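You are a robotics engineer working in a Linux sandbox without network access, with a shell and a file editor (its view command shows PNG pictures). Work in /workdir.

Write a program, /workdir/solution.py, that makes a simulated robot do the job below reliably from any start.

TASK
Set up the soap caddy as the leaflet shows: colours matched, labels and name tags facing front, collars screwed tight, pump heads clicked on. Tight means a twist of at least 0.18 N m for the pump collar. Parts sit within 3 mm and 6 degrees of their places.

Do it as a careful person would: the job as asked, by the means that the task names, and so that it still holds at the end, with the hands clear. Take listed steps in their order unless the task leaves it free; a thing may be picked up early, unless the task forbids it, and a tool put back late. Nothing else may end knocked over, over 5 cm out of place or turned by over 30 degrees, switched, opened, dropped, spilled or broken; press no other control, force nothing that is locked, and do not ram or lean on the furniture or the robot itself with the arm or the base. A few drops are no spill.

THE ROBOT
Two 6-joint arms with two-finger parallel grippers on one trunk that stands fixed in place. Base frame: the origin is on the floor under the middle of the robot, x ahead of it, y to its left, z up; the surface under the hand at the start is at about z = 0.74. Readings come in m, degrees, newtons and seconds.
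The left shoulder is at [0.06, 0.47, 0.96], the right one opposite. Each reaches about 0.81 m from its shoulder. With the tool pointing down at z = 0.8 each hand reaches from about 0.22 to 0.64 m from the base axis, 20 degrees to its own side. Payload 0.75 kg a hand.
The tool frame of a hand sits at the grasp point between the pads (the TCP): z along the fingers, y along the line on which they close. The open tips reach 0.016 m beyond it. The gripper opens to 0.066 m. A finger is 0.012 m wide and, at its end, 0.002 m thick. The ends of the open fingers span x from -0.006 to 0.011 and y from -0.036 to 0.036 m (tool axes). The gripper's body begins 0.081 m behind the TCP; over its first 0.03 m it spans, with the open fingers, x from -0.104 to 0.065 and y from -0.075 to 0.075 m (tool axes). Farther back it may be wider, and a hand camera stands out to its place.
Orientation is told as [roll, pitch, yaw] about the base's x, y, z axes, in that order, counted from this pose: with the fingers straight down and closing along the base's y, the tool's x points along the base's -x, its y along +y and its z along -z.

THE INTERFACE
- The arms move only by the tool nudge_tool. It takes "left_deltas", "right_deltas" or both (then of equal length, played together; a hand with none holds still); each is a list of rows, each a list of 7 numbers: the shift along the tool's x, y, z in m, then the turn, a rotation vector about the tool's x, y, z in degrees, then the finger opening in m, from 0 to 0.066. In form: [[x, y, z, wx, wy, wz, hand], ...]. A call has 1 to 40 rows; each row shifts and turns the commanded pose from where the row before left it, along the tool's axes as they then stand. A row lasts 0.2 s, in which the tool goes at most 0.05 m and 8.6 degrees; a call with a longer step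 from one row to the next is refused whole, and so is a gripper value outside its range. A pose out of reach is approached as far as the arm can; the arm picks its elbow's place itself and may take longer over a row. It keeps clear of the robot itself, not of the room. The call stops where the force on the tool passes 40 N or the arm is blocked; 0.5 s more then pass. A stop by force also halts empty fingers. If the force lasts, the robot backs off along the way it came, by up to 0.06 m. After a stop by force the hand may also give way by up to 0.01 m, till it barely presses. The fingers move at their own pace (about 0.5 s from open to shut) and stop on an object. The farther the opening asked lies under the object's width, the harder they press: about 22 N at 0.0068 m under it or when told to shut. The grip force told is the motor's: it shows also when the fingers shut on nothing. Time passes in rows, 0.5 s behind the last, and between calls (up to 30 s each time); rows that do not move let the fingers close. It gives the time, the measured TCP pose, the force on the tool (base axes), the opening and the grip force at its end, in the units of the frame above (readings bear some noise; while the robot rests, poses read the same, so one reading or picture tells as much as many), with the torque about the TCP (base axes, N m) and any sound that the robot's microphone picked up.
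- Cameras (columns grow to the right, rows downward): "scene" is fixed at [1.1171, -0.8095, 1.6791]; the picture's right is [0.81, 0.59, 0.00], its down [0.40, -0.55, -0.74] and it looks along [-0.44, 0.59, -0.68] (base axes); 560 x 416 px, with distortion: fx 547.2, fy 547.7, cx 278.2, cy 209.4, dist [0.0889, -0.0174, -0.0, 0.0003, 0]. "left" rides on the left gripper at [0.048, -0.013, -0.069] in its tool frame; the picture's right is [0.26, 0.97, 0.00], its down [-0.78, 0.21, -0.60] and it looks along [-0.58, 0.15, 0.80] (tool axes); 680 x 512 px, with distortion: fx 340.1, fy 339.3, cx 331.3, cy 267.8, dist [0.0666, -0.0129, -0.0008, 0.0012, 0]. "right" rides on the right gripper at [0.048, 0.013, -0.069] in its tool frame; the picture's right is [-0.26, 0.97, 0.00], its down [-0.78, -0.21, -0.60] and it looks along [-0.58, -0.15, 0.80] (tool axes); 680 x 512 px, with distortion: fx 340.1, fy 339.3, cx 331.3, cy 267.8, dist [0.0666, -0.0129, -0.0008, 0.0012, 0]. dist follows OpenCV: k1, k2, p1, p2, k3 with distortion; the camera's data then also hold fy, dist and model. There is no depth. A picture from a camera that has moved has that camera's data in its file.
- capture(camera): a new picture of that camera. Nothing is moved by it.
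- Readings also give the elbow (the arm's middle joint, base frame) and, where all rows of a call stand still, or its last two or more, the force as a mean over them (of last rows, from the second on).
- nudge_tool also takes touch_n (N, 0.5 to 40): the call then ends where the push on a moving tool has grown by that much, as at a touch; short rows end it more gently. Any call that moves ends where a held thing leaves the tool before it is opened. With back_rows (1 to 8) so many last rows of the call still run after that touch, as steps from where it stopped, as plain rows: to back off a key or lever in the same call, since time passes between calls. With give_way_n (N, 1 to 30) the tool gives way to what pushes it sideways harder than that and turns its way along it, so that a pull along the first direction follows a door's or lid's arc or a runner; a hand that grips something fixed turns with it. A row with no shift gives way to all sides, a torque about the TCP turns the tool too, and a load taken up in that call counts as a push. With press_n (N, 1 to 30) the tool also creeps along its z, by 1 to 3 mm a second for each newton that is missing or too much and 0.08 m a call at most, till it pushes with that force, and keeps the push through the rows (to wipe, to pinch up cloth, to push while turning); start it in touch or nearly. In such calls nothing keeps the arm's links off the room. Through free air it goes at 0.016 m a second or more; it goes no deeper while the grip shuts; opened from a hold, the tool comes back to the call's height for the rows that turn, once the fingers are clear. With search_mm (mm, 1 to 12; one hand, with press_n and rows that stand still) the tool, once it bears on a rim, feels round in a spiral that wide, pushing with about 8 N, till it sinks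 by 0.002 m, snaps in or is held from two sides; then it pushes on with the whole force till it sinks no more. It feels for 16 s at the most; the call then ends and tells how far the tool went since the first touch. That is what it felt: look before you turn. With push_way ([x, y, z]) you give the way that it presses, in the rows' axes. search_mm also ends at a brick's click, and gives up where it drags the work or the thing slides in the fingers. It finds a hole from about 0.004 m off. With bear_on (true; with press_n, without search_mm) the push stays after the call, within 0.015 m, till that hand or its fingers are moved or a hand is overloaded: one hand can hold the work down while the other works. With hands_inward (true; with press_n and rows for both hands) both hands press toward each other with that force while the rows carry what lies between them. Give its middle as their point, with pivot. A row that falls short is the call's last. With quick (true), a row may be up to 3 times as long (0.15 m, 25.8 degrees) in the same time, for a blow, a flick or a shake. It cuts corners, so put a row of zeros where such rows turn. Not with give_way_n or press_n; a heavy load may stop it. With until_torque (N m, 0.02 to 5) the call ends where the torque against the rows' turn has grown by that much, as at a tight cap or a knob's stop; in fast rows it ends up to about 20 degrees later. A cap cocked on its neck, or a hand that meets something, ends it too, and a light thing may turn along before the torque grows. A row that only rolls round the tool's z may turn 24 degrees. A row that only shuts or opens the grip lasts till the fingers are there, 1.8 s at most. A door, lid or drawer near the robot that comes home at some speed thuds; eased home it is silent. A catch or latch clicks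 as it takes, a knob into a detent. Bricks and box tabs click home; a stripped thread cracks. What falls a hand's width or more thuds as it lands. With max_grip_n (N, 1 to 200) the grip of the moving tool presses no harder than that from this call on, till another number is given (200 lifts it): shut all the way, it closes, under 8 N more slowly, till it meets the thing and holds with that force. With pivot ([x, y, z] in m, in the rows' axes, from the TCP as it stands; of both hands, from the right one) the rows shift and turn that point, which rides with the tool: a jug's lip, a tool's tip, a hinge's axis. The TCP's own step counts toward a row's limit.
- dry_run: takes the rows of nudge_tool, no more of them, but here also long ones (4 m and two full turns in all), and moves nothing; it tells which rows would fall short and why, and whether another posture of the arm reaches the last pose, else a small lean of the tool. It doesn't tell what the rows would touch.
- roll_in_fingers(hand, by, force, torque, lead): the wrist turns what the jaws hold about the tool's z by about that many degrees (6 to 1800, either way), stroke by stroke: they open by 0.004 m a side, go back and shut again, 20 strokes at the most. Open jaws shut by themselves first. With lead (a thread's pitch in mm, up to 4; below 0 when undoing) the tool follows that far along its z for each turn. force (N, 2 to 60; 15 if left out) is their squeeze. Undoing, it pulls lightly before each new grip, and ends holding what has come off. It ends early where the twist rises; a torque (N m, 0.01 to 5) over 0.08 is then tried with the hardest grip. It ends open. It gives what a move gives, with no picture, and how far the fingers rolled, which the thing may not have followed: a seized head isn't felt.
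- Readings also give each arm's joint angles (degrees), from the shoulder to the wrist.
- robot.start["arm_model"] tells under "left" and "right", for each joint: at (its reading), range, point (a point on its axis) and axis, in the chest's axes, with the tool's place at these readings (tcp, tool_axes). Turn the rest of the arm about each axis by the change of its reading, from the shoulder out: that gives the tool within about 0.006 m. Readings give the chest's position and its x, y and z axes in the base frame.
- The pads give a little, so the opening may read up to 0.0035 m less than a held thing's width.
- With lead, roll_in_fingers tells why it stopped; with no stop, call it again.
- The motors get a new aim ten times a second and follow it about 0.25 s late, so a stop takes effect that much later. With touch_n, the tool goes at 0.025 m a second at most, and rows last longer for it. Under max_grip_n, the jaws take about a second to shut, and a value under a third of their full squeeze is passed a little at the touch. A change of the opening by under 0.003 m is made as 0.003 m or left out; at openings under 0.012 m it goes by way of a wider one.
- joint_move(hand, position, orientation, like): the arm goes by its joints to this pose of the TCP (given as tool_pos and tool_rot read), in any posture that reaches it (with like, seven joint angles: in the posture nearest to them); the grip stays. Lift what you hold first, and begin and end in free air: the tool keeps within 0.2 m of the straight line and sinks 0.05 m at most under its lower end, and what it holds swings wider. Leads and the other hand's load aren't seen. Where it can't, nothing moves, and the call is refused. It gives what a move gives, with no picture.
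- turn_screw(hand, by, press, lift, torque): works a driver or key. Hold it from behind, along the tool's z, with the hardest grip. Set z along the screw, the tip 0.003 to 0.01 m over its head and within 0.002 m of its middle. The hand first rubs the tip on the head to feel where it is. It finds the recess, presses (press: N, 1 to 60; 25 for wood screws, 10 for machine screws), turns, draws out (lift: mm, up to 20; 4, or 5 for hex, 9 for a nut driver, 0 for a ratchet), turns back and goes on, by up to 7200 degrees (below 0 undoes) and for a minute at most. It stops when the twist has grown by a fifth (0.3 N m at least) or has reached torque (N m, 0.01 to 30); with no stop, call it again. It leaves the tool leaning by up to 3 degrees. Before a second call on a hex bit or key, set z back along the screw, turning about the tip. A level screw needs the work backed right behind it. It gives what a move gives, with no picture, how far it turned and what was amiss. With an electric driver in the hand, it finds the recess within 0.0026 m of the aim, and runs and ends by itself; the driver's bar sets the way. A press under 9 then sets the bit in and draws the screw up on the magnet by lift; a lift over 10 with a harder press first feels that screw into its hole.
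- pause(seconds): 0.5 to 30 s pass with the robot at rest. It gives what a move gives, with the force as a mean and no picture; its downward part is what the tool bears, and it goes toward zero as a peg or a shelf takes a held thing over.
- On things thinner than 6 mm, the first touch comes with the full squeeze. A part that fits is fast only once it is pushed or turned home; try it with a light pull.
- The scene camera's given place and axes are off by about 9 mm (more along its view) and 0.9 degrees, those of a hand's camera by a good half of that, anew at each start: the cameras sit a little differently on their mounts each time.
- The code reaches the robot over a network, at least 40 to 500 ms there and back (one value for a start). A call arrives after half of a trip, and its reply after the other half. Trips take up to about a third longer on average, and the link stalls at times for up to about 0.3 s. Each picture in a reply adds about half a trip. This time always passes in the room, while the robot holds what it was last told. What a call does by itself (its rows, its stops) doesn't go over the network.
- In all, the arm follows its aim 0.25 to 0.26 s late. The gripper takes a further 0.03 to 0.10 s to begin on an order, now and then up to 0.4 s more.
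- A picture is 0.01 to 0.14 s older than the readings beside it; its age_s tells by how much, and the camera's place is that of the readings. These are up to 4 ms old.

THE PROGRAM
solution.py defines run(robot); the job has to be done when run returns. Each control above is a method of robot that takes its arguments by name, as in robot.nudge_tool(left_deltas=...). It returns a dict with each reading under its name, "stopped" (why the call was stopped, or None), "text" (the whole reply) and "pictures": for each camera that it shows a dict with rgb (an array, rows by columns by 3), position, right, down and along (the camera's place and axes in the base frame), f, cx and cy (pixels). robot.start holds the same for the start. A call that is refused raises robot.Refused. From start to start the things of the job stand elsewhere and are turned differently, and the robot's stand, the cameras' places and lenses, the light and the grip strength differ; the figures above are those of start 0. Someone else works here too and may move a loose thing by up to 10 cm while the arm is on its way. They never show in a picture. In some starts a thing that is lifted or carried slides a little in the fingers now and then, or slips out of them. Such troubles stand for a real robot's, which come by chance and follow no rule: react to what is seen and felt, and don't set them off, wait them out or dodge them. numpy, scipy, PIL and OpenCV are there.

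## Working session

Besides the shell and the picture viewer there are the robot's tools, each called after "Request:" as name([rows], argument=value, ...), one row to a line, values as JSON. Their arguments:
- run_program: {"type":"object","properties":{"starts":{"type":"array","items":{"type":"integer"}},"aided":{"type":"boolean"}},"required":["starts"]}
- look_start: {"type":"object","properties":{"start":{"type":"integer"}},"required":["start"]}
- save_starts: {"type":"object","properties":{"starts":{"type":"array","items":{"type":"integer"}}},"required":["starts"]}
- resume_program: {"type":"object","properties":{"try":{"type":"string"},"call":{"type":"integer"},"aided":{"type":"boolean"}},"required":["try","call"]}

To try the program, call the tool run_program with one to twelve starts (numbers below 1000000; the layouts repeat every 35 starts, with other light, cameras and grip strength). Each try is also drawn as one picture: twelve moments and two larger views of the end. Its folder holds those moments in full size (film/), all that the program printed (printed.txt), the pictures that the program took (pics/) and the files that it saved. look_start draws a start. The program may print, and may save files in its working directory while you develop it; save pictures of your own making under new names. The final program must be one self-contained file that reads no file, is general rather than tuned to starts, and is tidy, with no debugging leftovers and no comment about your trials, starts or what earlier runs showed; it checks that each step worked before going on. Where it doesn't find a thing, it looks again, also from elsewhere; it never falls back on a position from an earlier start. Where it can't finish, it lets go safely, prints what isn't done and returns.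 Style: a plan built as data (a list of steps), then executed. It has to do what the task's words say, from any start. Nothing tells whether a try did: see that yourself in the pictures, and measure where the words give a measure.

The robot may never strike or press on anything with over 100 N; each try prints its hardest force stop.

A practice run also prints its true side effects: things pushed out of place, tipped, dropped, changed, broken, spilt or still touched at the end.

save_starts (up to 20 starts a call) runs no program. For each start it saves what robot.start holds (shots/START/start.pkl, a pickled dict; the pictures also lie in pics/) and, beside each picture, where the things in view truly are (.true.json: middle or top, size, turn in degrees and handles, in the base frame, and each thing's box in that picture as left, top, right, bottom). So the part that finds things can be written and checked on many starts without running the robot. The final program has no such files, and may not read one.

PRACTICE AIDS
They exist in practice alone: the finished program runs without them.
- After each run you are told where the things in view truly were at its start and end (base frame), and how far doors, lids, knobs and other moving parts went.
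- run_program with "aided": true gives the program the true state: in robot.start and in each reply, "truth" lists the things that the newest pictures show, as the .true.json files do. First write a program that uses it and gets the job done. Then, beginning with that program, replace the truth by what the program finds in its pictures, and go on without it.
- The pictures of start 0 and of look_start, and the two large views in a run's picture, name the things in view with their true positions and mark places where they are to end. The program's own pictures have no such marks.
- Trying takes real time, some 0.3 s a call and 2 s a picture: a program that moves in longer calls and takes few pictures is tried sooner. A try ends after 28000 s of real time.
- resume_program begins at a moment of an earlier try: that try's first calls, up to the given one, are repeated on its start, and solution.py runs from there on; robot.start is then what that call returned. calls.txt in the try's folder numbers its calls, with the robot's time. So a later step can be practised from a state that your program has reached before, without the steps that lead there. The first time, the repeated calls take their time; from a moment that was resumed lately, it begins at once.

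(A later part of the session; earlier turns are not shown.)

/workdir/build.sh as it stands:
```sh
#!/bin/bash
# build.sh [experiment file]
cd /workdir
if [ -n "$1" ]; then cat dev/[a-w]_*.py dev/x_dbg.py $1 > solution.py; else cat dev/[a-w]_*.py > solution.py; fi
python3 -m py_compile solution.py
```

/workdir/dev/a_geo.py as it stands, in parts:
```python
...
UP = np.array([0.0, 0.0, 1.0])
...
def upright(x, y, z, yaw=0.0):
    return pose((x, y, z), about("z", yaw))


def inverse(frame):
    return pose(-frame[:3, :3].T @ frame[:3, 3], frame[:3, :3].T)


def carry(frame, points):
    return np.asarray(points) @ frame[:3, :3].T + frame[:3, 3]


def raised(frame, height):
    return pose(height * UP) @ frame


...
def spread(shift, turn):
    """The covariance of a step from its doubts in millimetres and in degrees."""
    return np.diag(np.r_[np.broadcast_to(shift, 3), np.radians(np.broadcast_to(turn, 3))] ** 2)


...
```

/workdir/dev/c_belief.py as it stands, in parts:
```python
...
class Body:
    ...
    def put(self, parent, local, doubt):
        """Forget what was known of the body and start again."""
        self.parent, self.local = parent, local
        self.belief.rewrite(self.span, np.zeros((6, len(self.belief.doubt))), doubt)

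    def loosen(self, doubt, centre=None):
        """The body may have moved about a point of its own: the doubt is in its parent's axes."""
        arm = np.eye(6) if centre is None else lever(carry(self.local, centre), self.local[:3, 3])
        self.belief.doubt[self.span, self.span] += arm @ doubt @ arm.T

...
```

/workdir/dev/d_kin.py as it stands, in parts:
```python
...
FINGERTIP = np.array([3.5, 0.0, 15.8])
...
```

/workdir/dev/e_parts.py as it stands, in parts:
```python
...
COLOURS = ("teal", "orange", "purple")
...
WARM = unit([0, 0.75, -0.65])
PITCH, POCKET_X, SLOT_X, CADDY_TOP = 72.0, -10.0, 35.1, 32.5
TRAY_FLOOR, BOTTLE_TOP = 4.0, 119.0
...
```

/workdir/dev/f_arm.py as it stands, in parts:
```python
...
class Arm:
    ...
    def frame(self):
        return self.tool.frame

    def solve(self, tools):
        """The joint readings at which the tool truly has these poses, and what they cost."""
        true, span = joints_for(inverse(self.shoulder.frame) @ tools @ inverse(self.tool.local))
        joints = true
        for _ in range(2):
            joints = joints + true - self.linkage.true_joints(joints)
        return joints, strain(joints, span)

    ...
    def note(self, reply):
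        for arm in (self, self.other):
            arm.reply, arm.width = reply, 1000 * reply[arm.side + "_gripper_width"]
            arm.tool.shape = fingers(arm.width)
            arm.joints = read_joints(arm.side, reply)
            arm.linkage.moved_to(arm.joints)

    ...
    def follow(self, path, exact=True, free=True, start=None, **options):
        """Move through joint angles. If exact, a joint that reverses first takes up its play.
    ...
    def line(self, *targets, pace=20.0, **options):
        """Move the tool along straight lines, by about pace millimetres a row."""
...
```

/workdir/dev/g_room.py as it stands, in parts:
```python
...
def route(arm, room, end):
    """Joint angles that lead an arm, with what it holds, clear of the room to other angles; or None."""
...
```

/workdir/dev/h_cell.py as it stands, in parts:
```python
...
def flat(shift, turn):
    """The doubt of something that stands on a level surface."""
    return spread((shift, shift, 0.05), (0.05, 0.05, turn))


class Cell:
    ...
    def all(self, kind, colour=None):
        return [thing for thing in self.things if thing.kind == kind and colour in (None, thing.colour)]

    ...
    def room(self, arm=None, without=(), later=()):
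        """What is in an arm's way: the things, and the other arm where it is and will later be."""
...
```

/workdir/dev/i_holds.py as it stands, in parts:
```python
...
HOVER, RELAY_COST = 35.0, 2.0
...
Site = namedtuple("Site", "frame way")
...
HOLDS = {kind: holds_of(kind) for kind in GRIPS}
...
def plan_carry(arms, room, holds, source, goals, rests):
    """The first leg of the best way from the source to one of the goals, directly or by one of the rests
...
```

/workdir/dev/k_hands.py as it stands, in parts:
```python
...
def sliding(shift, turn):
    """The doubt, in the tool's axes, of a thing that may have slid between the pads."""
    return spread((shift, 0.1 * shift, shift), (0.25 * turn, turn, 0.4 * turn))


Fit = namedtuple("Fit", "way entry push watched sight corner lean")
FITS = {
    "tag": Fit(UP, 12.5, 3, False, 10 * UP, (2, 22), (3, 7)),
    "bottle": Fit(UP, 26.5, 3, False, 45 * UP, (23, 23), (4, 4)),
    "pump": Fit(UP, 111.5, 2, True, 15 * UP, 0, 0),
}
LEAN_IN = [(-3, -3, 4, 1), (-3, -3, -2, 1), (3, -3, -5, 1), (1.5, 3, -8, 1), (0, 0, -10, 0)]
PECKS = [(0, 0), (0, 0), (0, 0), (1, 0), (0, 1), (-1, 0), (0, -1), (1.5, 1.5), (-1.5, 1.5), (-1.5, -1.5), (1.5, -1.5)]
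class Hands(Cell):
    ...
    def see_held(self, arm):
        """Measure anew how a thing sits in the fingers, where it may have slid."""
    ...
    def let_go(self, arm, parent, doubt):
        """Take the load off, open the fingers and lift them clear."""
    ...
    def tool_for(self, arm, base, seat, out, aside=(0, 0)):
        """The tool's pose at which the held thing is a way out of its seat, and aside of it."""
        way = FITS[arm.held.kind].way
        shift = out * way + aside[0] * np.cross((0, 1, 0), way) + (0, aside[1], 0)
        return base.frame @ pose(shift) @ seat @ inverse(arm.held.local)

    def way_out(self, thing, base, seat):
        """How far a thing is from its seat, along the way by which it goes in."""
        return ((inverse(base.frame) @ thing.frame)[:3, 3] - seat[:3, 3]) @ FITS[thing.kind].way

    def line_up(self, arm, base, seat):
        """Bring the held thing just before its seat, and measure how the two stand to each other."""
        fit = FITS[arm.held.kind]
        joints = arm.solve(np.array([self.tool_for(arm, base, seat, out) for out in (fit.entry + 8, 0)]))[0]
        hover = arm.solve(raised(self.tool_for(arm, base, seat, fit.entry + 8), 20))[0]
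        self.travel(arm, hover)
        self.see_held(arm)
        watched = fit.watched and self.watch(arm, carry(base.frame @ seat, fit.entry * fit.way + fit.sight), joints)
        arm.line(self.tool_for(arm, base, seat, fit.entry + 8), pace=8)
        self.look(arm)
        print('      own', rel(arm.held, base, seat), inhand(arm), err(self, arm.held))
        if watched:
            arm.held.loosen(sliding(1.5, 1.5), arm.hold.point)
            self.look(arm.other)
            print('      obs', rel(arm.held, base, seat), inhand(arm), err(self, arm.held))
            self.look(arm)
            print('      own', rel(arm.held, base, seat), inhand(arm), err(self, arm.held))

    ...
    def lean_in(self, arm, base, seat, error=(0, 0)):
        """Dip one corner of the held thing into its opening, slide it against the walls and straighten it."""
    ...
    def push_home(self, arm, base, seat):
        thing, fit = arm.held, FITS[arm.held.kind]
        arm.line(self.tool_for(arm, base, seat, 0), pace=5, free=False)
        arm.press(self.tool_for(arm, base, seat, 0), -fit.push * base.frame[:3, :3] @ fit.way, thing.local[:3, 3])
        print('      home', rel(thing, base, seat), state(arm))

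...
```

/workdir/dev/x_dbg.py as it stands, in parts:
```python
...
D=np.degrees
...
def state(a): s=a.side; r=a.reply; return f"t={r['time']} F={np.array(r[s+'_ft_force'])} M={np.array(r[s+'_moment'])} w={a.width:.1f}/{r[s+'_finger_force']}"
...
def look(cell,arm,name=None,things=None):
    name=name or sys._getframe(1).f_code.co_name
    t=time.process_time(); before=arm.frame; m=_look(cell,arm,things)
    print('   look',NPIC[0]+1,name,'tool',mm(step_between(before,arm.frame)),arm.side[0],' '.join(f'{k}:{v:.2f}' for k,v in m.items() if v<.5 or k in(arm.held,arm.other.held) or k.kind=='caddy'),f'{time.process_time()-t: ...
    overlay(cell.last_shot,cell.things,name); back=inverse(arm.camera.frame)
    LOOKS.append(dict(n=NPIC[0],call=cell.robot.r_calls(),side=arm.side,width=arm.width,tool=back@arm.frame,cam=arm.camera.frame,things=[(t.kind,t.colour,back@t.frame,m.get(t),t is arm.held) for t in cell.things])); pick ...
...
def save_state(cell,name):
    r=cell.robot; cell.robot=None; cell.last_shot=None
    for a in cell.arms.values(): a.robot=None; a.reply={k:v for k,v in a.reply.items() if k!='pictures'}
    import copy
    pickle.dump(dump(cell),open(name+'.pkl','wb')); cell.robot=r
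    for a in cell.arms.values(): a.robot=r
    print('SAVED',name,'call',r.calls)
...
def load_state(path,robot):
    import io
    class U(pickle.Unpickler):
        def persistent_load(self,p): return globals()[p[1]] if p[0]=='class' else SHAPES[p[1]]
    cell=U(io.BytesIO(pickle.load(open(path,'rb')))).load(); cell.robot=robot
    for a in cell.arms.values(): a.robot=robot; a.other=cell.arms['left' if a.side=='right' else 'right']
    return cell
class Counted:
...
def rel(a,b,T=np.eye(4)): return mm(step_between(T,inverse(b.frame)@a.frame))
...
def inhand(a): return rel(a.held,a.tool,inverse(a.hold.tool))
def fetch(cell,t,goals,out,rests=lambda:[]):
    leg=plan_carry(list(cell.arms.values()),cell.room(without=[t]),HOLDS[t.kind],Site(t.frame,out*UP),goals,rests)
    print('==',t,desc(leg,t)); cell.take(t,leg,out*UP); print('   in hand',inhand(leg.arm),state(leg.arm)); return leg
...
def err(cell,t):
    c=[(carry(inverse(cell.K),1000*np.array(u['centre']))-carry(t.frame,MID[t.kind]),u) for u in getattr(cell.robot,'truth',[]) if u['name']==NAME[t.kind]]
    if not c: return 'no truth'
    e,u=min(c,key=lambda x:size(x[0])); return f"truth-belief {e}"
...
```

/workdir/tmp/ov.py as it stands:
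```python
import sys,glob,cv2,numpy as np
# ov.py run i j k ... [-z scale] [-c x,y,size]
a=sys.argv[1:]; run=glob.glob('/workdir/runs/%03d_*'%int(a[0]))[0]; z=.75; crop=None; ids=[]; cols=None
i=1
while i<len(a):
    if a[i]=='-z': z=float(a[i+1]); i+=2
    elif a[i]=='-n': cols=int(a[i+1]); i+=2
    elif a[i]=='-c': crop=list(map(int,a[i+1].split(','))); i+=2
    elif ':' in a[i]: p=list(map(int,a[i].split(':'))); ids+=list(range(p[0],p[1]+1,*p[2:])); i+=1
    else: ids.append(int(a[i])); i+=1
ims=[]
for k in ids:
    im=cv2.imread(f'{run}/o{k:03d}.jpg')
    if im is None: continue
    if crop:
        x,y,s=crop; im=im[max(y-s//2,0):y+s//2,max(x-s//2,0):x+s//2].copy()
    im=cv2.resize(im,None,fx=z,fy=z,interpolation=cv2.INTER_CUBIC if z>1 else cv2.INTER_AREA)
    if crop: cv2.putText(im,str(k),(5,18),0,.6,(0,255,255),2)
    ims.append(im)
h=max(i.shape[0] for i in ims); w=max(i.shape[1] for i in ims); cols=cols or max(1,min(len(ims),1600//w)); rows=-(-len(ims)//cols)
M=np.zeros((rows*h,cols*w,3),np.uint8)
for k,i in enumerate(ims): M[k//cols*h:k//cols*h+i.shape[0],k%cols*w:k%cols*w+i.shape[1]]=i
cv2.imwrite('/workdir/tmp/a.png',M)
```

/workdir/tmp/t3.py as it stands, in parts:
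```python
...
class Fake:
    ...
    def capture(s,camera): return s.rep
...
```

View /workdir/tmp/a.png

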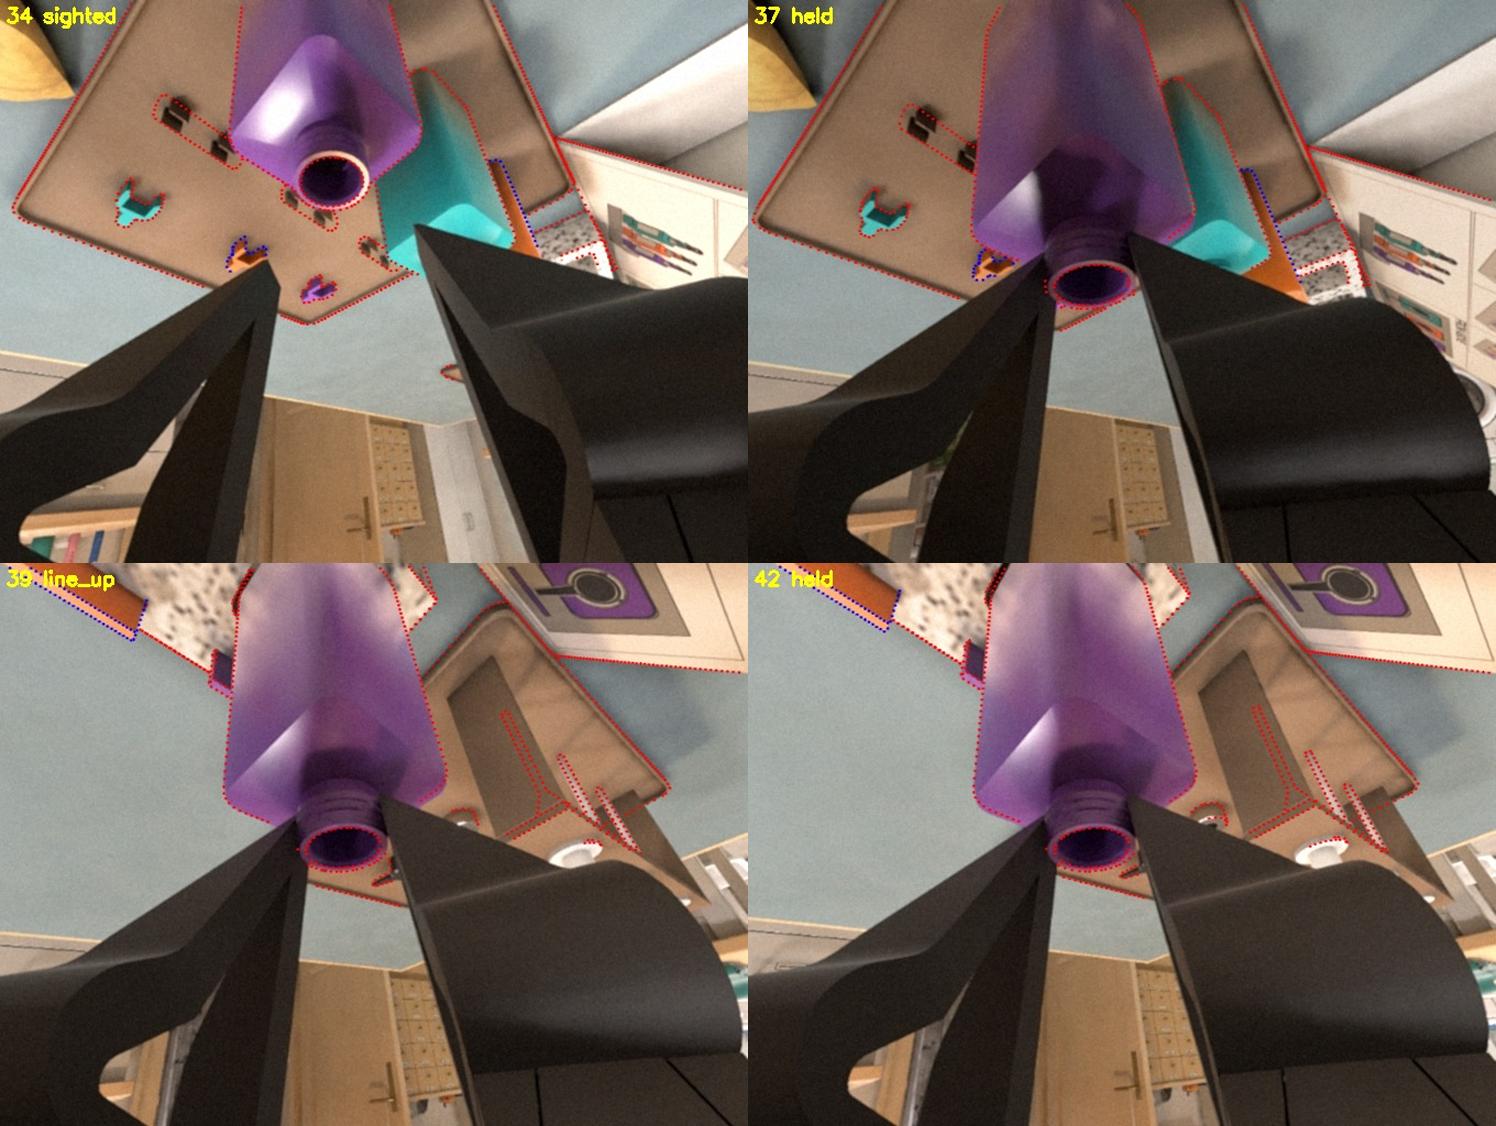

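```bash
cd /workdir; python3 - <<'E'
s=open('dev/e_parts.py').read()
s=s.replace("35.1, 32.5","35.1, 34.0")
open('dev/e_parts.py','w').write(s)
s=open('dev/k_hands.py').read()
s=s.replace("Fit(UP, 12.5, 3, False, 10 * UP, (2, 22), (3, 7))","Fit(UP, 14, 3, True, 10 * UP, (2, 22), (3, 8))").replace("Fit(UP, 26.5, 3, False, 45 * UP, (23, 23), (4, 4))","Fit(UP, 28, 3, True, 25 * UP, (23, 23), (7, 7))")
s=s.replace("LEAN_IN = [(-3, -3, 4, 1), (-3, -3, -2, 1), (3, -3, -5, 1), (1.5, 3, -8, 1), (0, 0, -10, 0)]","LEAN_IN = [(-3, -4, 4, 1), (-3, -4, -2.5, 1), (3.5, -4, -4, 1), (2.5, 3.5, -4.5, 1), (1.5, 2.5, -11, 0.2)]")
s=s.replace('''            arm.held.loosen(sliding(1.5, 1.5), arm.hold.point)
            self.look(arm.other)
            print('      obs', rel(arm.held, base, seat), inhand(arm), err(self, arm.held))
            self.look(arm)
            print('      own', rel(arm.held, base, seat), inhand(arm), err(self, arm.held))''','''            arm.held.loosen(sliding(1.5, 1.5) + spread(0.3, 0.7), arm.hold.point)
            self.look(arm.other)
            print('      obs', rel(arm.held, base, seat), inhand(arm), err(self, arm.held))''')
open('dev/k_hands.py','w').write(s)
E
cat > exp/e20.py <<'E'
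def run(robot):
    robot=Counted(robot); robot.calls=235; cell=load_state('/workdir/runs/028_start7/stag.pkl',robot); R=cell.arms['right']; L=cell.arms['left']; caddy=cell.all('caddy')[0]
    for t in cell.all('tag'): t.local[2,3]=20
    for kind,x,z,out,cols in(('bottle',POCKET_X,6,25,COLOURS[::-1]),):
        for c in cols:
            t=cell.all(kind,c)[0]; seat=upright(x,(COLOURS.index(c)-1)*72,z)
            leg=fetch(cell,t,[Site(caddy.frame@seat,(FITS[kind].entry+22)*UP)],out); A=leg.arm
            for e in ([(0,0),(2,0),(-2,0),(0,2),(0,-2)] if c!='orange' else [])+[(0,0),None,None]:
                cell.line_up(A,caddy,seat)
                cell.lean_in(A,caddy,seat,e or (0,0)); ok=cell.way_out(t,caddy,seat)<FITS[kind].entry-5; print('   TRIAL',e,ok)
                if ok and (e is None or c=='orange'): break
                A.line(raised(A.frame,25 if ok else 15),pace=5,free=False); caddy.loosen(flat(.5,.3)); t.loosen(spread(1,2),A.hold.point)
            else: return
            cell.push_home(A,caddy,seat)
            cell.let_go(A,caddy,spread(.7,.7)); caddy.loosen(flat(.3,.2)); cell.look(A); print('   seated',rel(t,caddy,seat),err(cell,t),robot.calls)
        save_state(cell,'s'+kind)
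E
./build.sh exp/e20.py
```

```text
(no output)
```

Request:
resume_program(try="028_start7", call=235, aided=true)

```text
start 7: the program ran to its end; ended at 852 s after 228 calls; force stops 0; side effects: none; picture: runs/029_start7/film.png
truly, at the start (base frame, m): square pump bottle middle [0.429, -0.317, 0.803], turned 98.0 degrees; name tag middle [0.524, -0.232, 0.762], turned 90.0 degrees; dip tube pump middle [0.41, 0.191, 0.819], turned 90.0 degrees; lock clip middle [0.605, -0.403, 0.75], turned 90.0 degrees; square pump bottle middle [0.429, -0.232, 0.803], turned 84.0 degrees; name tag middle [0.523, -0.402, 0.762], turned 90.0 degrees; dip tube pump middle [0.41, 0.263, 0.819], turned 90.0 degrees; lock clip middle [0.606, -0.318, 0.75], turned 90.0 degrees; square pump bottle middle [0.428, -0.402, 0.803], turned 94.0 degrees; name tag middle [0.524, -0.317, 0.762], turned 90.0 degrees; dip tube pump middle [0.411, 0.335, 0.819], turned 90.0 degrees; lock clip middle [0.606, -0.233, 0.75], turned 90.0 degrees; pump collar middle [0.507, 0.178, 0.752], turned 90.0 degrees; press-on pump head middle [0.6, 0.181, 0.754], turned 105.0 degrees; pump collar middle [0.507, 0.263, 0.752], turned 90.0 degrees; press-on pump head middle [0.601, 0.26, 0.754], turned 80.0 degrees
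truly, at the end (base frame, m): square pump bottle middle [0.408, -0.098, 0.807], turned 86.0 degrees; name tag middle [0.453, -0.101, 0.778], turned 86.0 degrees; lock clip middle [0.606, -0.403, 0.75], turned 90.0 degrees; square pump bottle middle [0.414, -0.026, 0.807], turned 86.0 degrees; name tag middle [0.458, -0.03, 0.778], turned 85.0 degrees; dip tube pump middle [0.41, 0.263, 0.819], turned 90.0 degrees; lock clip middle [0.606, -0.318, 0.75], turned 90.0 degrees; square pump bottle middle [0.419, 0.045, 0.807], turned 86.0 degrees; name tag middle [0.464, 0.042, 0.778], turned 85.0 degrees; dip tube pump middle [0.411, 0.335, 0.819], turned 90.0 degrees; lock clip middle [0.607, -0.233, 0.75], turned 90.0 degrees; pump collar middle [0.507, 0.178, 0.752], turned 90.0 degrees; press-on pump head middle [0.6, 0.181, 0.754], turned 105.0 degrees; pump collar middle [0.507, 0.263, 0.752], turned 90.0 degrees; press-on pump head middle [0.601, 0.26, 0.754], turned 80.0 degrees; pump collar middle [0.508, 0.348, 0.752], turned 90.0 degrees
8  2.43  1.24 -2.36 -0.13] truth-belief [ 0.5  -0.24 -0.67]
      lean (-1, -1) -4.0 [ 4.28  4.59 37.74] [ 2.    7.53 30.11] [-0.84  5.46 30.78] [-2.16 -2.03 29.9 ] [-1.08 -0.73 18.52]
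   TRIAL (0, 2) True
   look 51 held [0.72, 0.64, 0.59] [-4.32 -0.88  3.7   0.3  -2.97  0.42]
   look 52 line_up tool [ 0.09  0.2   0.04  0.04 -0.04  0.  ] r caddy:0.80 teal bottle:0.59 0.2s
      own [-1.08 -0.31 34.65 -0.13  0.2   0.43] [-4.49 -1.08  3.57  0.38 -3.1   0.09] truth-belief [ 0.65 -0.42  1.41]
   look 53 line_up tool [-0.02  0.08 -0.33  0.01  0.06  0.01] l caddy:0.76 teal bottle:0.81 orange clip:0.48 0.2s
      obs [-1.05 -1.56 35.89 -0.67 -0.09  0.77] [-4.48 -2.22  2.36  0.95 -3.27 -0.27] truth-belief [ 0.84  0.07 -0.83]
      lean (-1, -1) -4.0 [ 2.64  2.86 38.42] [ 1.98  2.19 31.49] [-1.11  1.36 31.03] [-3.12 -2.48 30.49] [-2.35 -2.01 19.12]
   TRIAL (0, -2) True
   look 54 held [0.73, 0.67, 0.57] [-6.01  0.14  3.8  -0.24 -3.8   0.19]
   look 55 line_up tool [-0.    0.23 -0.1   0.04 -0.01  0.03] r caddy:0.87 teal bottle:0.72 0.2s
      own [ 0.9   0.68 37.06  0.19  0.16  0.5 ] [-5.81 -0.05  3.89 -0.19 -3.67 -0.32] truth-belief [ 0.59 -0.04  0.95]
   look 56 line_up tool [ 0.01 -0.09  0.45 -0.06 -0.02 -0.01] l caddy:0.76 teal bottle:0.78 orange clip:0.45 0.3s
      obs [ 1.08 -0.96 38.36 -0.56 -0.25  0.55] [-5.92 -1.62  2.64  0.59 -3.97 -0.34] truth-belief [ 0.75  0.72 -0.33]
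      lean (-1, -1) -4.0 [ 2.23  3.94 38.22] [ 1.01  4.29 30.27] [-1.45  2.92 30.16] [-2.19 -2.18 29.02] [-1.66 -1.59 18.87]
   TRIAL (0, 0) True
   look 57 held [0.74, 0.59, 0.56] [-7.41  0.22  4.1  -0.34 -4.41 -0.08]
   look 58 line_up tool [ 0.    0.14 -0.08  0.03 -0.01  0.02] r caddy:0.86 teal bottle:0.78 0.2s
      own [ 0.36  0.76 35.14  0.09  0.09  0.13] [-7.31 -0.19  4.05 -0.15 -4.37 -0.28] truth-belief [ 1.13 -0.25  1.84]
   look 59 line_up tool [ 0.06 -0.05 -0.23 -0.01 -0.01  0.  ] l caddy:0.77 teal bottle:0.80 orange clip:0.48 0.2s
      obs [ 0.46 -0.52 36.82 -0.51 -0.32  0.23] [-7.32 -1.37  2.44  0.44 -4.68 -0.39] truth-belief [1.4  0.24 0.2 ]
      lean (-1, -1) -4.0 [ 2.05  4.29 37.98] [ 2.45  4.15 31.58] [-1.06  3.15 29.53] [-2.01 -2.42 29.15] [-1.34 -1.98 18.27]
   TRIAL None True
      home [ 1.7   0.01  2.89  0.26 -0.24  0.09] t=847.4 F=[-3.6 -2.6  6.3] M=[ 0.01 -0.1   0.06] w=23.0/27.2
   look 60 run tool [ 0.06  0.11  0.5   0.01 -0.06 -0.02] r caddy:0.84 0.2s
   seated [ 0.49 -0.22  0.09  0.06  0.3  -0.06] truth-belief [-0.2  -0.09  1.93] 463
SAVED sbottle call 463
```

```bash
cd /workdir; grep "TRIAL\|==\|home\|seated" runs/029_start7/printed.txt | cut -c1-170 ;  python3 tmp/ov.py 29 7 58 59 60 -z 1.0 -n 2
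```

```text
== purple bottle right lean 24 az 244 down w23.4 cost 0.37
   TRIAL (0, 0) True
   TRIAL (2, 0) True
   TRIAL (-2, 0) True
   TRIAL (0, 2) True
   TRIAL (0, -2) True
   TRIAL (0, 0) True
   TRIAL None True
      home [-1.22 -0.92  3.06 -0.16  0.24  0.07] t=622.8 F=[-2.7 -4.6  4.4] M=[-0.01 -0.01 -0.02] w=22.1/27.1
   seated [-0.38 -0.63  3.2   0.21  0.16  0.62] truth-belief [ 0.77  0.33 -1.11] 335
== orange bottle right lean 12 az 279 up w23.4 cost 0.09
   TRIAL (0, 0) True
      home [-0.52  0.5   2.28  0.36  0.31 -0.47] t=670.5 F=[-4.2 -5.2  7.8] M=[ 0.07  0.04 -0.12] w=23.0/27.4
   seated [ 1.32  1.8   2.25  0.85 -0.01 -0.19] truth-belief [-0.1  -1.24 -0.04] 362
== teal bottle right lean 0 az 264 down w23.4 cost 0.01
   TRIAL (0, 0) True
   TRIAL (2, 0) True
   TRIAL (-2, 0) True
   TRIAL (0, 2) True
   TRIAL (0, -2) True
   TRIAL (0, 0) True
   TRIAL None True
      home [ 1.7   0.01  2.89  0.26 -0.24  0.09] t=847.4 F=[-3.6 -2.6  6.3] M=[ 0.01 -0.1   0.06] w=23.0/27.2
   seated [ 0.49 -0.22  0.09  0.06  0.3  -0.06] truth-belief [-0.2  -0.09  1.93] 463
```

View /workdir/tmp/a.png

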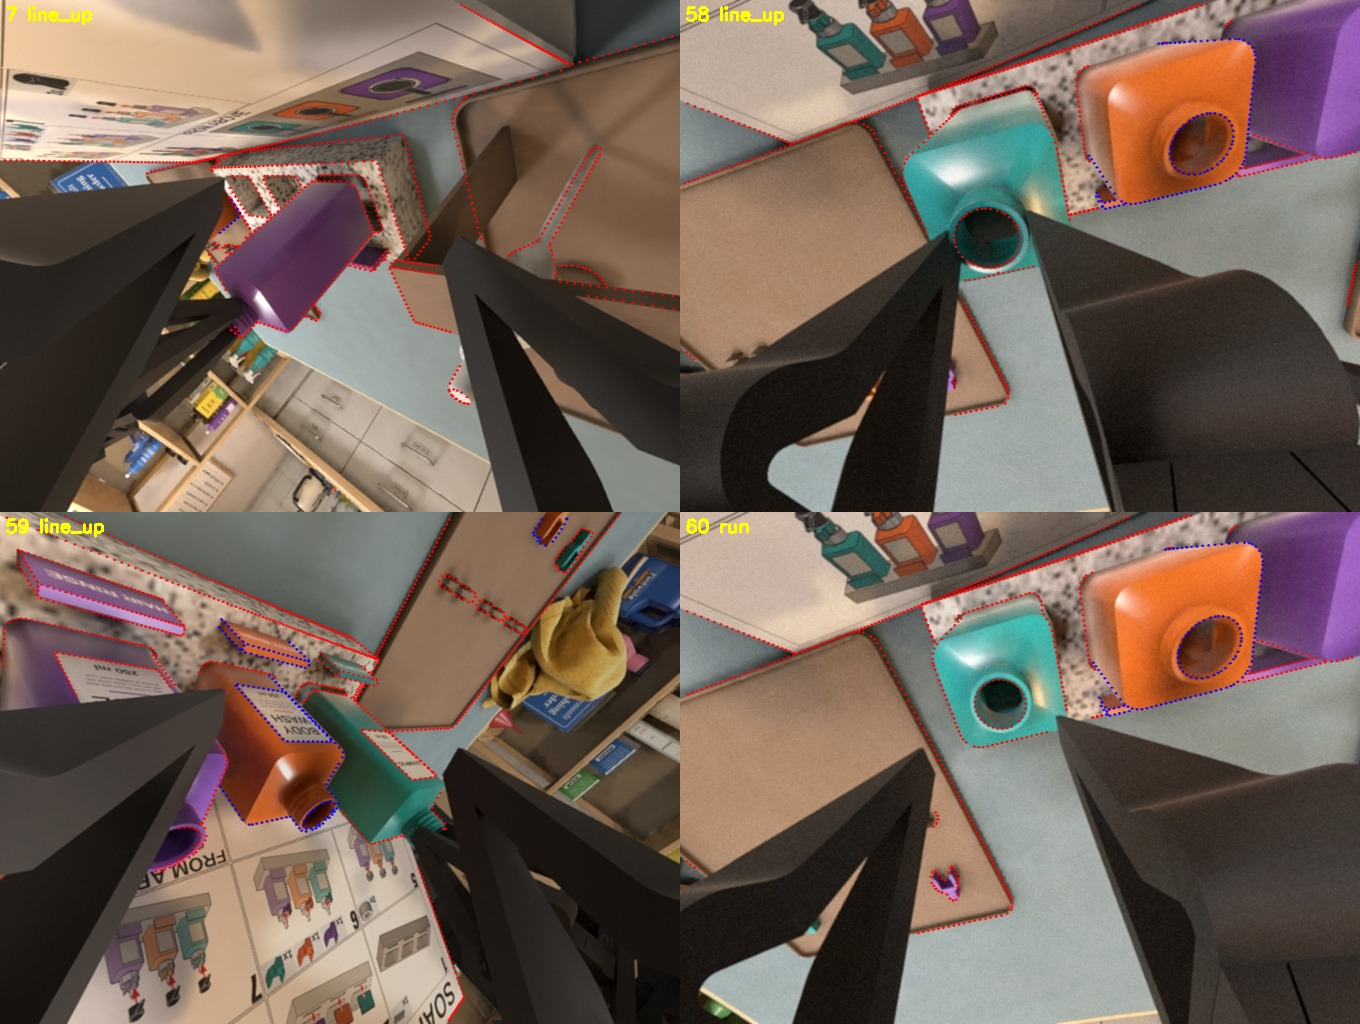

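```bash
cd /workdir; python3 - <<'E'
s=open('dev/k_hands.py').read()
s=s.replace("Fit(UP, 28, 3, True, 25 * UP","Fit(UP, 26, 3, True, 25 * UP")
s=s.replace('''    "pump": Fit(UP, 111.5, 2, True, 15 * UP, 0, 0),
''','''    "pump": Fit(UP, 111.5, 2, True, 45 * UP, 0, 0),
    "collar": Fit(UP, 44, 2, True, 0 * UP, 0, 0),
''')
open('dev/k_hands.py','w').write(s)
E
cat > exp/e21.py <<'E'
def run(robot):
    robot=Counted(robot); robot.calls=463; cell=load_state('/workdir/runs/029_start7/sbottle.pkl',robot); R=cell.arms['right']; L=cell.arms['left']; caddy=cell.all('caddy')[0]
    for c in COLOURS:
        cell.all('bottle',c)[0].put(caddy,upright(POCKET_X,(COLOURS.index(c)-1)*72,8),flat(.4,.6))
    for c,t in zip(COLOURS,cell.all('pump')):
        b=cell.all('bottle',c)[0]; goals=[Site(b.frame@upright(0,0,7.5,a),125*UP) for a in range(0,360,30)]
        leg=fetch(cell,t,goals,125); A=leg.arm; seat=inverse(b.frame)@leg.site.frame; print(err(cell,t))
        cell.line_up(A,b,seat)
        A.line(cell.tool_for(A,b,seat,80),pace=8,free=False); cell.see_held(A); cell.look(A.other); print(rel(t,b,seat),err(cell,t))
        A.line(cell.tool_for(A,b,seat,25),pace=10,free=False)
        cell.push_home(A,b,seat); cell.look(A.other)
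        cell.let_go(A,b,spread(1,1)); cell.look(A); cell.look(A.other); print('   seated',rel(t,b,seat),err(cell,t),robot.calls)
    save_state(cell,'spump')
    t=cell.all('collar')[0]; b=cell.all('bottle','orange')[0]; goals=[Site(b.frame@upright(0,0,107,a),55*UP) for a in range(0,360,30)]
    leg=fetch(cell,t,goals,25); A=leg.arm; seat=inverse(b.frame)@leg.site.frame; print(err(cell,t))
    cell.line_up(A,b,seat); save_state(cell,'scollar')
    for out in (25,18,14,11,8,5,2):
        A.line(cell.tool_for(A,b,seat,out),pace=4,free=out>20); cell.look(A.other); print(out,rel(t,b,seat),err(cell,t),state(A))
E
./build.sh exp/e21.py
```

```text
(no output)
```

Request:
resume_program(try="029_start7", call=463, aided=true)

```text
start 7: the program crashed; ended at 876 s after 11 calls; force stops 0; side effects: sc pump0 is still touched; picture: runs/030_start7/film.png
truly, at the start (base frame, m): square pump bottle middle [0.429, -0.317, 0.803], turned 98.0 degrees; name tag middle [0.524, -0.232, 0.762], turned 90.0 degrees; dip tube pump middle [0.41, 0.191, 0.819], turned 90.0 degrees; lock clip middle [0.605, -0.403, 0.75], turned 90.0 degrees; square pump bottle middle [0.429, -0.232, 0.803], turned 84.0 degrees; name tag middle [0.523, -0.402, 0.762], turned 90.0 degrees; dip tube pump middle [0.41, 0.263, 0.819], turned 90.0 degrees; lock clip middle [0.606, -0.318, 0.75], turned 90.0 degrees; square pump bottle middle [0.428, -0.402, 0.803], turned 94.0 degrees; name tag middle [0.524, -0.317, 0.762], turned 90.0 degrees; dip tube pump middle [0.411, 0.335, 0.819], turned 90.0 degrees; lock clip middle [0.606, -0.233, 0.75], turned 90.0 degrees; pump collar middle [0.507, 0.178, 0.752], turned 90.0 degrees; press-on pump head middle [0.6, 0.181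, 0.754], turned 105.0 degrees; pump collar middle [0.507, 0.263, 0.752], turned 90.0 degrees; press-on pump head middle [0.601, 0.26, 0.754], turned 80.0 degrees
truly, at the end (base frame, m): square pump bottle middle [0.383, -0.096, 0.805], turned 86.0 degrees; name tag middle [0.453, -0.101, 0.778], turned 86.0 degrees; dip tube pump middle [0.411, 0.189, 0.946], turned 89.0 degrees; lock clip middle [0.606, -0.403, 0.75], turned 90.0 degrees; square pump bottle middle [0.414, -0.026, 0.807], turned 86.0 degrees; name tag middle [0.458, -0.03, 0.778], turned 85.0 degrees; dip tube pump middle [0.41, 0.262, 0.819], turned 90.0 degrees; lock clip middle [0.606, -0.318, 0.75], turned 90.0 degrees; square pump bottle middle [0.419, 0.045, 0.807], turned 86.0 degrees; name tag middle [0.464, 0.042, 0.778], turned 85.0 degrees; dip tube pump middle [0.411, 0.334, 0.819], turned 90.0 degrees; lock clip middle [0.607, -0.233, 0.75], turned 90.0 degrees; pump collar middle [0.507, 0.177, 0.752], turned 90.0 degrees; press-on pump head middle [0.6, 0.18, 0.754], turned 105.0 degrees; pump collar middle [0.507, 0.262, 0.752], turned 90.0 degrees; press-on pump head middle [0.601, 0.26, 0.754], turned 80.0 degrees
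== pump left lean 42 az 224 down w13.2 cost 1.07
   look 1 sighted tool [-0.18 -0.01 -0.03  0.01  0.03 -0.07] l  0.2s
   look 2 sighted tool [ 0.08 -0.1   0.23  0.04 -0.02  0.05] l  0.3s
   look 3 take tool [ 0.06  0.33 -0.1   0.07 -0.    0.03] l pump:0.45 0.2s
   look 4 held [0.42, 0.39, 0.33] [-2.15 -0.7   1.05  0.17 -0.91 -0.27]
Traceback (most recent call last):
  File "solution.py", line 1585, in run
    leg=fetch(cell,t,goals,125); A=leg.arm; seat=inverse(b.frame)@leg.site.frame; print(err(cell,t))
  File "solution.py", line 1570, in fetch
    print('==',t,desc(leg,t)); cell.take(t,leg,out*UP); print('   in hand',inhand(leg.arm),state(leg.arm)); return leg
                               ~~~~~~~~~^^^^^^^^^^^^^^
  File "solution.py", line 1306, in take
    self.see_held(arm)
    ~~~~~~~~~~~~~^^^^^
  File "solution.py", line 1330, in see_held
    raise Trouble(f"the {thing} cannot be made out in the fingers")
<run_path>.Trouble: the pump cannot be made out in the fingers
```

View /workdir/runs/030_start7/film.png

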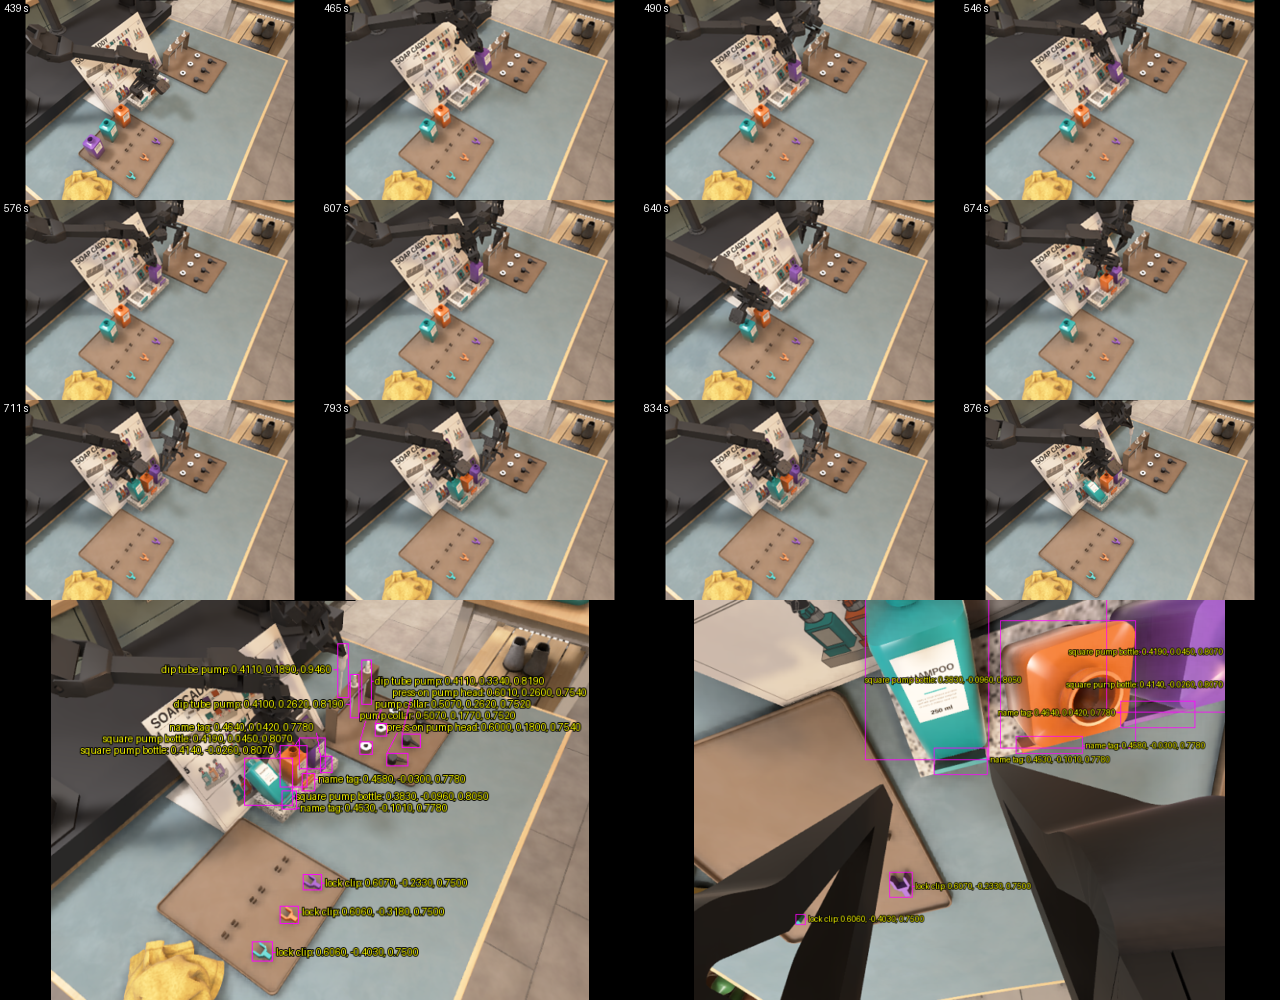

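```bash
cd /workdir; python3 tmp/ov.py 30 1 2 3 4 -z 1.0 -n 2; tail -15 runs/030_start7/calls.txt
```

```text
460 847.4 s joint_move
461 848.4 s nudge_tool
462 850.4 s nudge_tool
463 850.6 s capture
464 859.7 s nudge_tool
465 864.5 s nudge_tool
466 864.7 s capture
467 866.6 s nudge_tool
468 866.9 s capture
469 869.1 s nudge_tool
470 869.4 s capture
471 870.9 s nudge_tool
472 872.9 s nudge_tool
473 875.6 s nudge_tool
474 875.9 s capture
```

View /workdir/tmp/a.png

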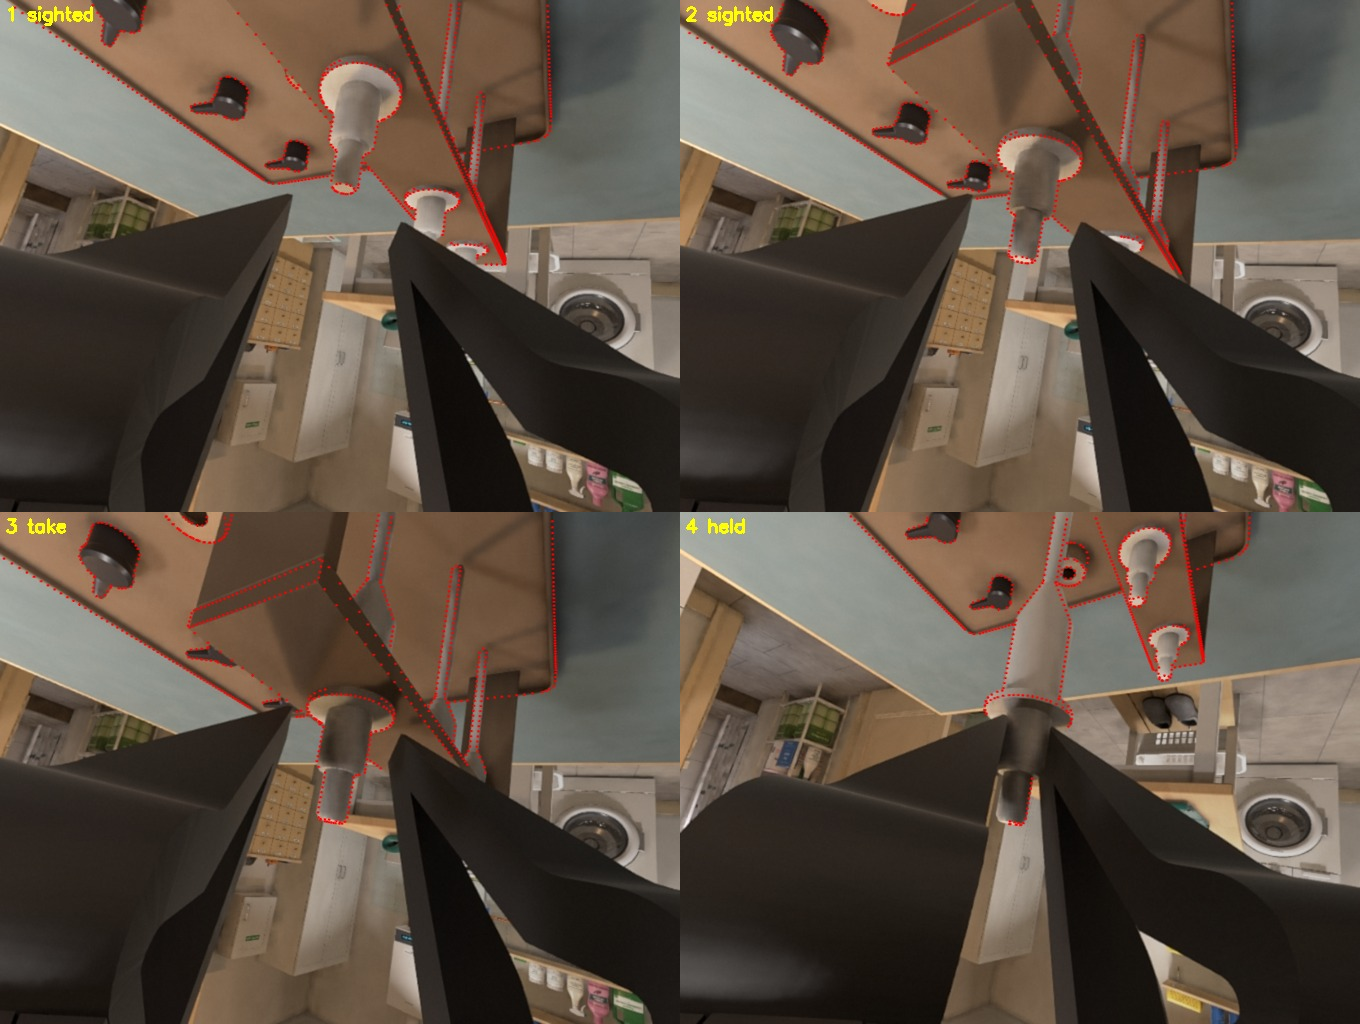

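```bash
cd /workdir; cat > exp/e22.py <<'E'
def run(robot):
    robot=Counted(robot); robot.calls=463; cell=load_state('/workdir/runs/029_start7/sbottle.pkl',robot); R=cell.arms['right']; L=cell.arms['left']; caddy=cell.all('caddy')[0]
    for c in COLOURS:
        cell.all('bottle',c)[0].put(caddy,upright(POCKET_X,(COLOURS.index(c)-1)*72,8),flat(.4,.6))
    def snap():
        r=robot.capture(camera='scene'); print([(u['centre'],u['tilt']) for u in r['truth'] if 'bottle' in u['name']], 'R',carry(R.frame,FINGERTIP),'L',carry(L.frame,FINGERTIP),D(L.joints))
    snap()
    t=cell.all('pump')[0]; b=cell.all('bottle','teal')[0]; goals=[Site(b.frame@upright(0,0,7.5,a),125*UP) for a in range(0,360,30)]
    leg=plan_carry(list(cell.arms.values()),cell.room(without=[t]),HOLDS[t.kind],Site(t.frame,125*UP),goals,lambda:[])
    path=route(L,cell.room(L),L.solve(raised(t.frame@leg.hold.tool,HOVER))[0]); print(len(path)); L.opening=leg.hold.opening
    for k in range(0,len(path),8):
        L.follow(path[k:k+8],exact=False); snap()
    for i in range(3): L.note(robot.pause(seconds=4)); snap()
E
./build.sh exp/e22.py
```

```text
(no output)
```

Request:
resume_program(try="029_start7", call=463, aided=true)

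```text
start 7: the program ran to its end; ended at 887 s after 21 calls; force stops 0; side effects: none; picture: runs/031_start7/film.png
truly, at the start (base frame, m): square pump bottle middle [0.429, -0.317, 0.803], turned 98.0 degrees; name tag middle [0.524, -0.232, 0.762], turned 90.0 degrees; dip tube pump middle [0.41, 0.191, 0.819], turned 90.0 degrees; lock clip middle [0.605, -0.403, 0.75], turned 90.0 degrees; square pump bottle middle [0.429, -0.232, 0.803], turned 84.0 degrees; name tag middle [0.523, -0.402, 0.762], turned 90.0 degrees; dip tube pump middle [0.41, 0.263, 0.819], turned 90.0 degrees; lock clip middle [0.606, -0.318, 0.75], turned 90.0 degrees; square pump bottle middle [0.428, -0.402, 0.803], turned 94.0 degrees; name tag middle [0.524, -0.317, 0.762], turned 90.0 degrees; dip tube pump middle [0.411, 0.335, 0.819], turned 90.0 degrees; lock clip middle [0.606, -0.233, 0.75], turned 90.0 degrees; pump collar middle [0.507, 0.178, 0.752], turned 90.0 degrees; press-on pump head middle [0.6, 0.181, 0.754], turned 105.0 degrees; pump collar middle [0.507, 0.263, 0.752], turned 90.0 degrees; press-on pump head middle [0.601, 0.26, 0.754], turned 80.0 degrees
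truly, at the end (base frame, m): square pump bottle middle [0.383, -0.096, 0.805], turned 86.0 degrees; name tag middle [0.453, -0.101, 0.778], turned 86.0 degrees; dip tube pump middle [0.41, 0.191, 0.819], turned 90.0 degrees; lock clip middle [0.606, -0.403, 0.75], turned 90.0 degrees; square pump bottle middle [0.414, -0.026, 0.807], turned 86.0 degrees; name tag middle [0.458, -0.03, 0.778], turned 85.0 degrees; dip tube pump middle [0.41, 0.263, 0.819], turned 90.0 degrees; lock clip middle [0.606, -0.318, 0.75], turned 90.0 degrees; square pump bottle middle [0.419, 0.045, 0.807], turned 86.0 degrees; name tag middle [0.464, 0.042, 0.778], turned 85.0 degrees; dip tube pump middle [0.411, 0.335, 0.819], turned 90.0 degrees; lock clip middle [0.607, -0.233, 0.75], turned 90.0 degrees; pump collar middle [0.507, 0.178, 0.752], turned 90.0 degrees; press-on pump head middle [0.6, 0.181, 0.754], turned 105.0 degrees; pump collar middle [0.507, 0.263, 0.752], turned 90.0 degrees; press-on pump head middle [0.601, 0.26, 0.754], turned 80.0 degrees
[([0.383, -0.096, 0.805], 55), ([0.414, -0.026, 0.807], 0), ([0.419, 0.045, 0.807], 0)] R [-60.25 -72.71 156.1 ] L [  4.87  43.53 141.12] [-36.65  39.87  70.55 -44.1   51.11 153.99]
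51
[([0.383, -0.096, 0.805], 55), ([0.414, -0.026, 0.807], 0), ([0.419, 0.045, 0.807], 0)] R [-59.99 -72.42 158.92] L [-19.91  50.09 185.08] [-37.58  34.07  71.12 -40.13  57.61 140.59]
[([0.383, -0.096, 0.805], 55), ([0.414, -0.026, 0.807], 0), ([0.419, 0.045, 0.807], 0)] R [-59.77 -72.19 160.01] L [-52.72  81.23 168.31] [-40.55  30.84  74.83 -26.77  62.48  97.8 ]
[([0.383, -0.096, 0.805], 55), ([0.414, -0.026, 0.807], 0), ([0.419, 0.045, 0.807], 0)] R [-59.35 -72.27 160.93] L [-84.33 146.06 161.96] [-45.92  25.63  80.8   -3.24  70.59  23.17]
[([0.383, -0.096, 0.805], 55), ([0.414, -0.026, 0.807], 0), ([0.419, 0.045, 0.807], 0)] R [-59.15 -71.95 161.74] L [-88.44 209.57 191.6 ] [-51.19  19.75  87.28  20.32  78.65 -53.55]
[([0.383, -0.096, 0.805], 55), ([0.414, -0.026, 0.807], 0), ([0.419, 0.045, 0.807], 0)] R [-58.94 -71.76 162.52] L [-79.15 240.6  228.06] [ -54.49   16.63   90.56   35.52   84.26 -100.9 ]
[([0.383, -0.096, 0.805], 55), ([0.414, -0.026, 0.807], 0), ([0.419, 0.045, 0.807], 0)] R [-58.83 -71.74 163.03] L [-70.25 240.19 215.79] [ -55.85   18.81   92.51   41.32   82.75 -118.61]
[([0.383, -0.096, 0.805], 55), ([0.414, -0.026, 0.807], 0), ([0.419, 0.045, 0.807], 0)] R [-58.83 -71.74 163.42] L [-62.84 221.59 161.16] [ -55.85   25.63   91.96   40.68   76.76 -118.1 ]
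[([0.383, -0.096, 0.805], 55), ([0.414, -0.026, 0.807], 0), ([0.419, 0.045, 0.807], 0)] R [-58.59 -71.7  164.14] L [-62.28 220.98 160.97] [ -55.84   25.75   91.8    40.7    76.74 -118.13]
[([0.383, -0.096, 0.805], 55), ([0.414, -0.026, 0.807], 0), ([0.419, 0.045, 0.807], 0)] R [-58.58 -71.6  164.83] L [-62.05 220.55 160.87] [ -55.85   25.77   91.76   40.71   76.66 -118.13]
[([0.383, -0.096, 0.805], 55), ([0.414, -0.026, 0.807], 0), ([0.419, 0.045, 0.807], 0)] R [-58.49 -71.61 165.33] L [-61.95 220.53 160.37] [ -55.84   25.84   91.76   40.74   76.62 -118.11]
```

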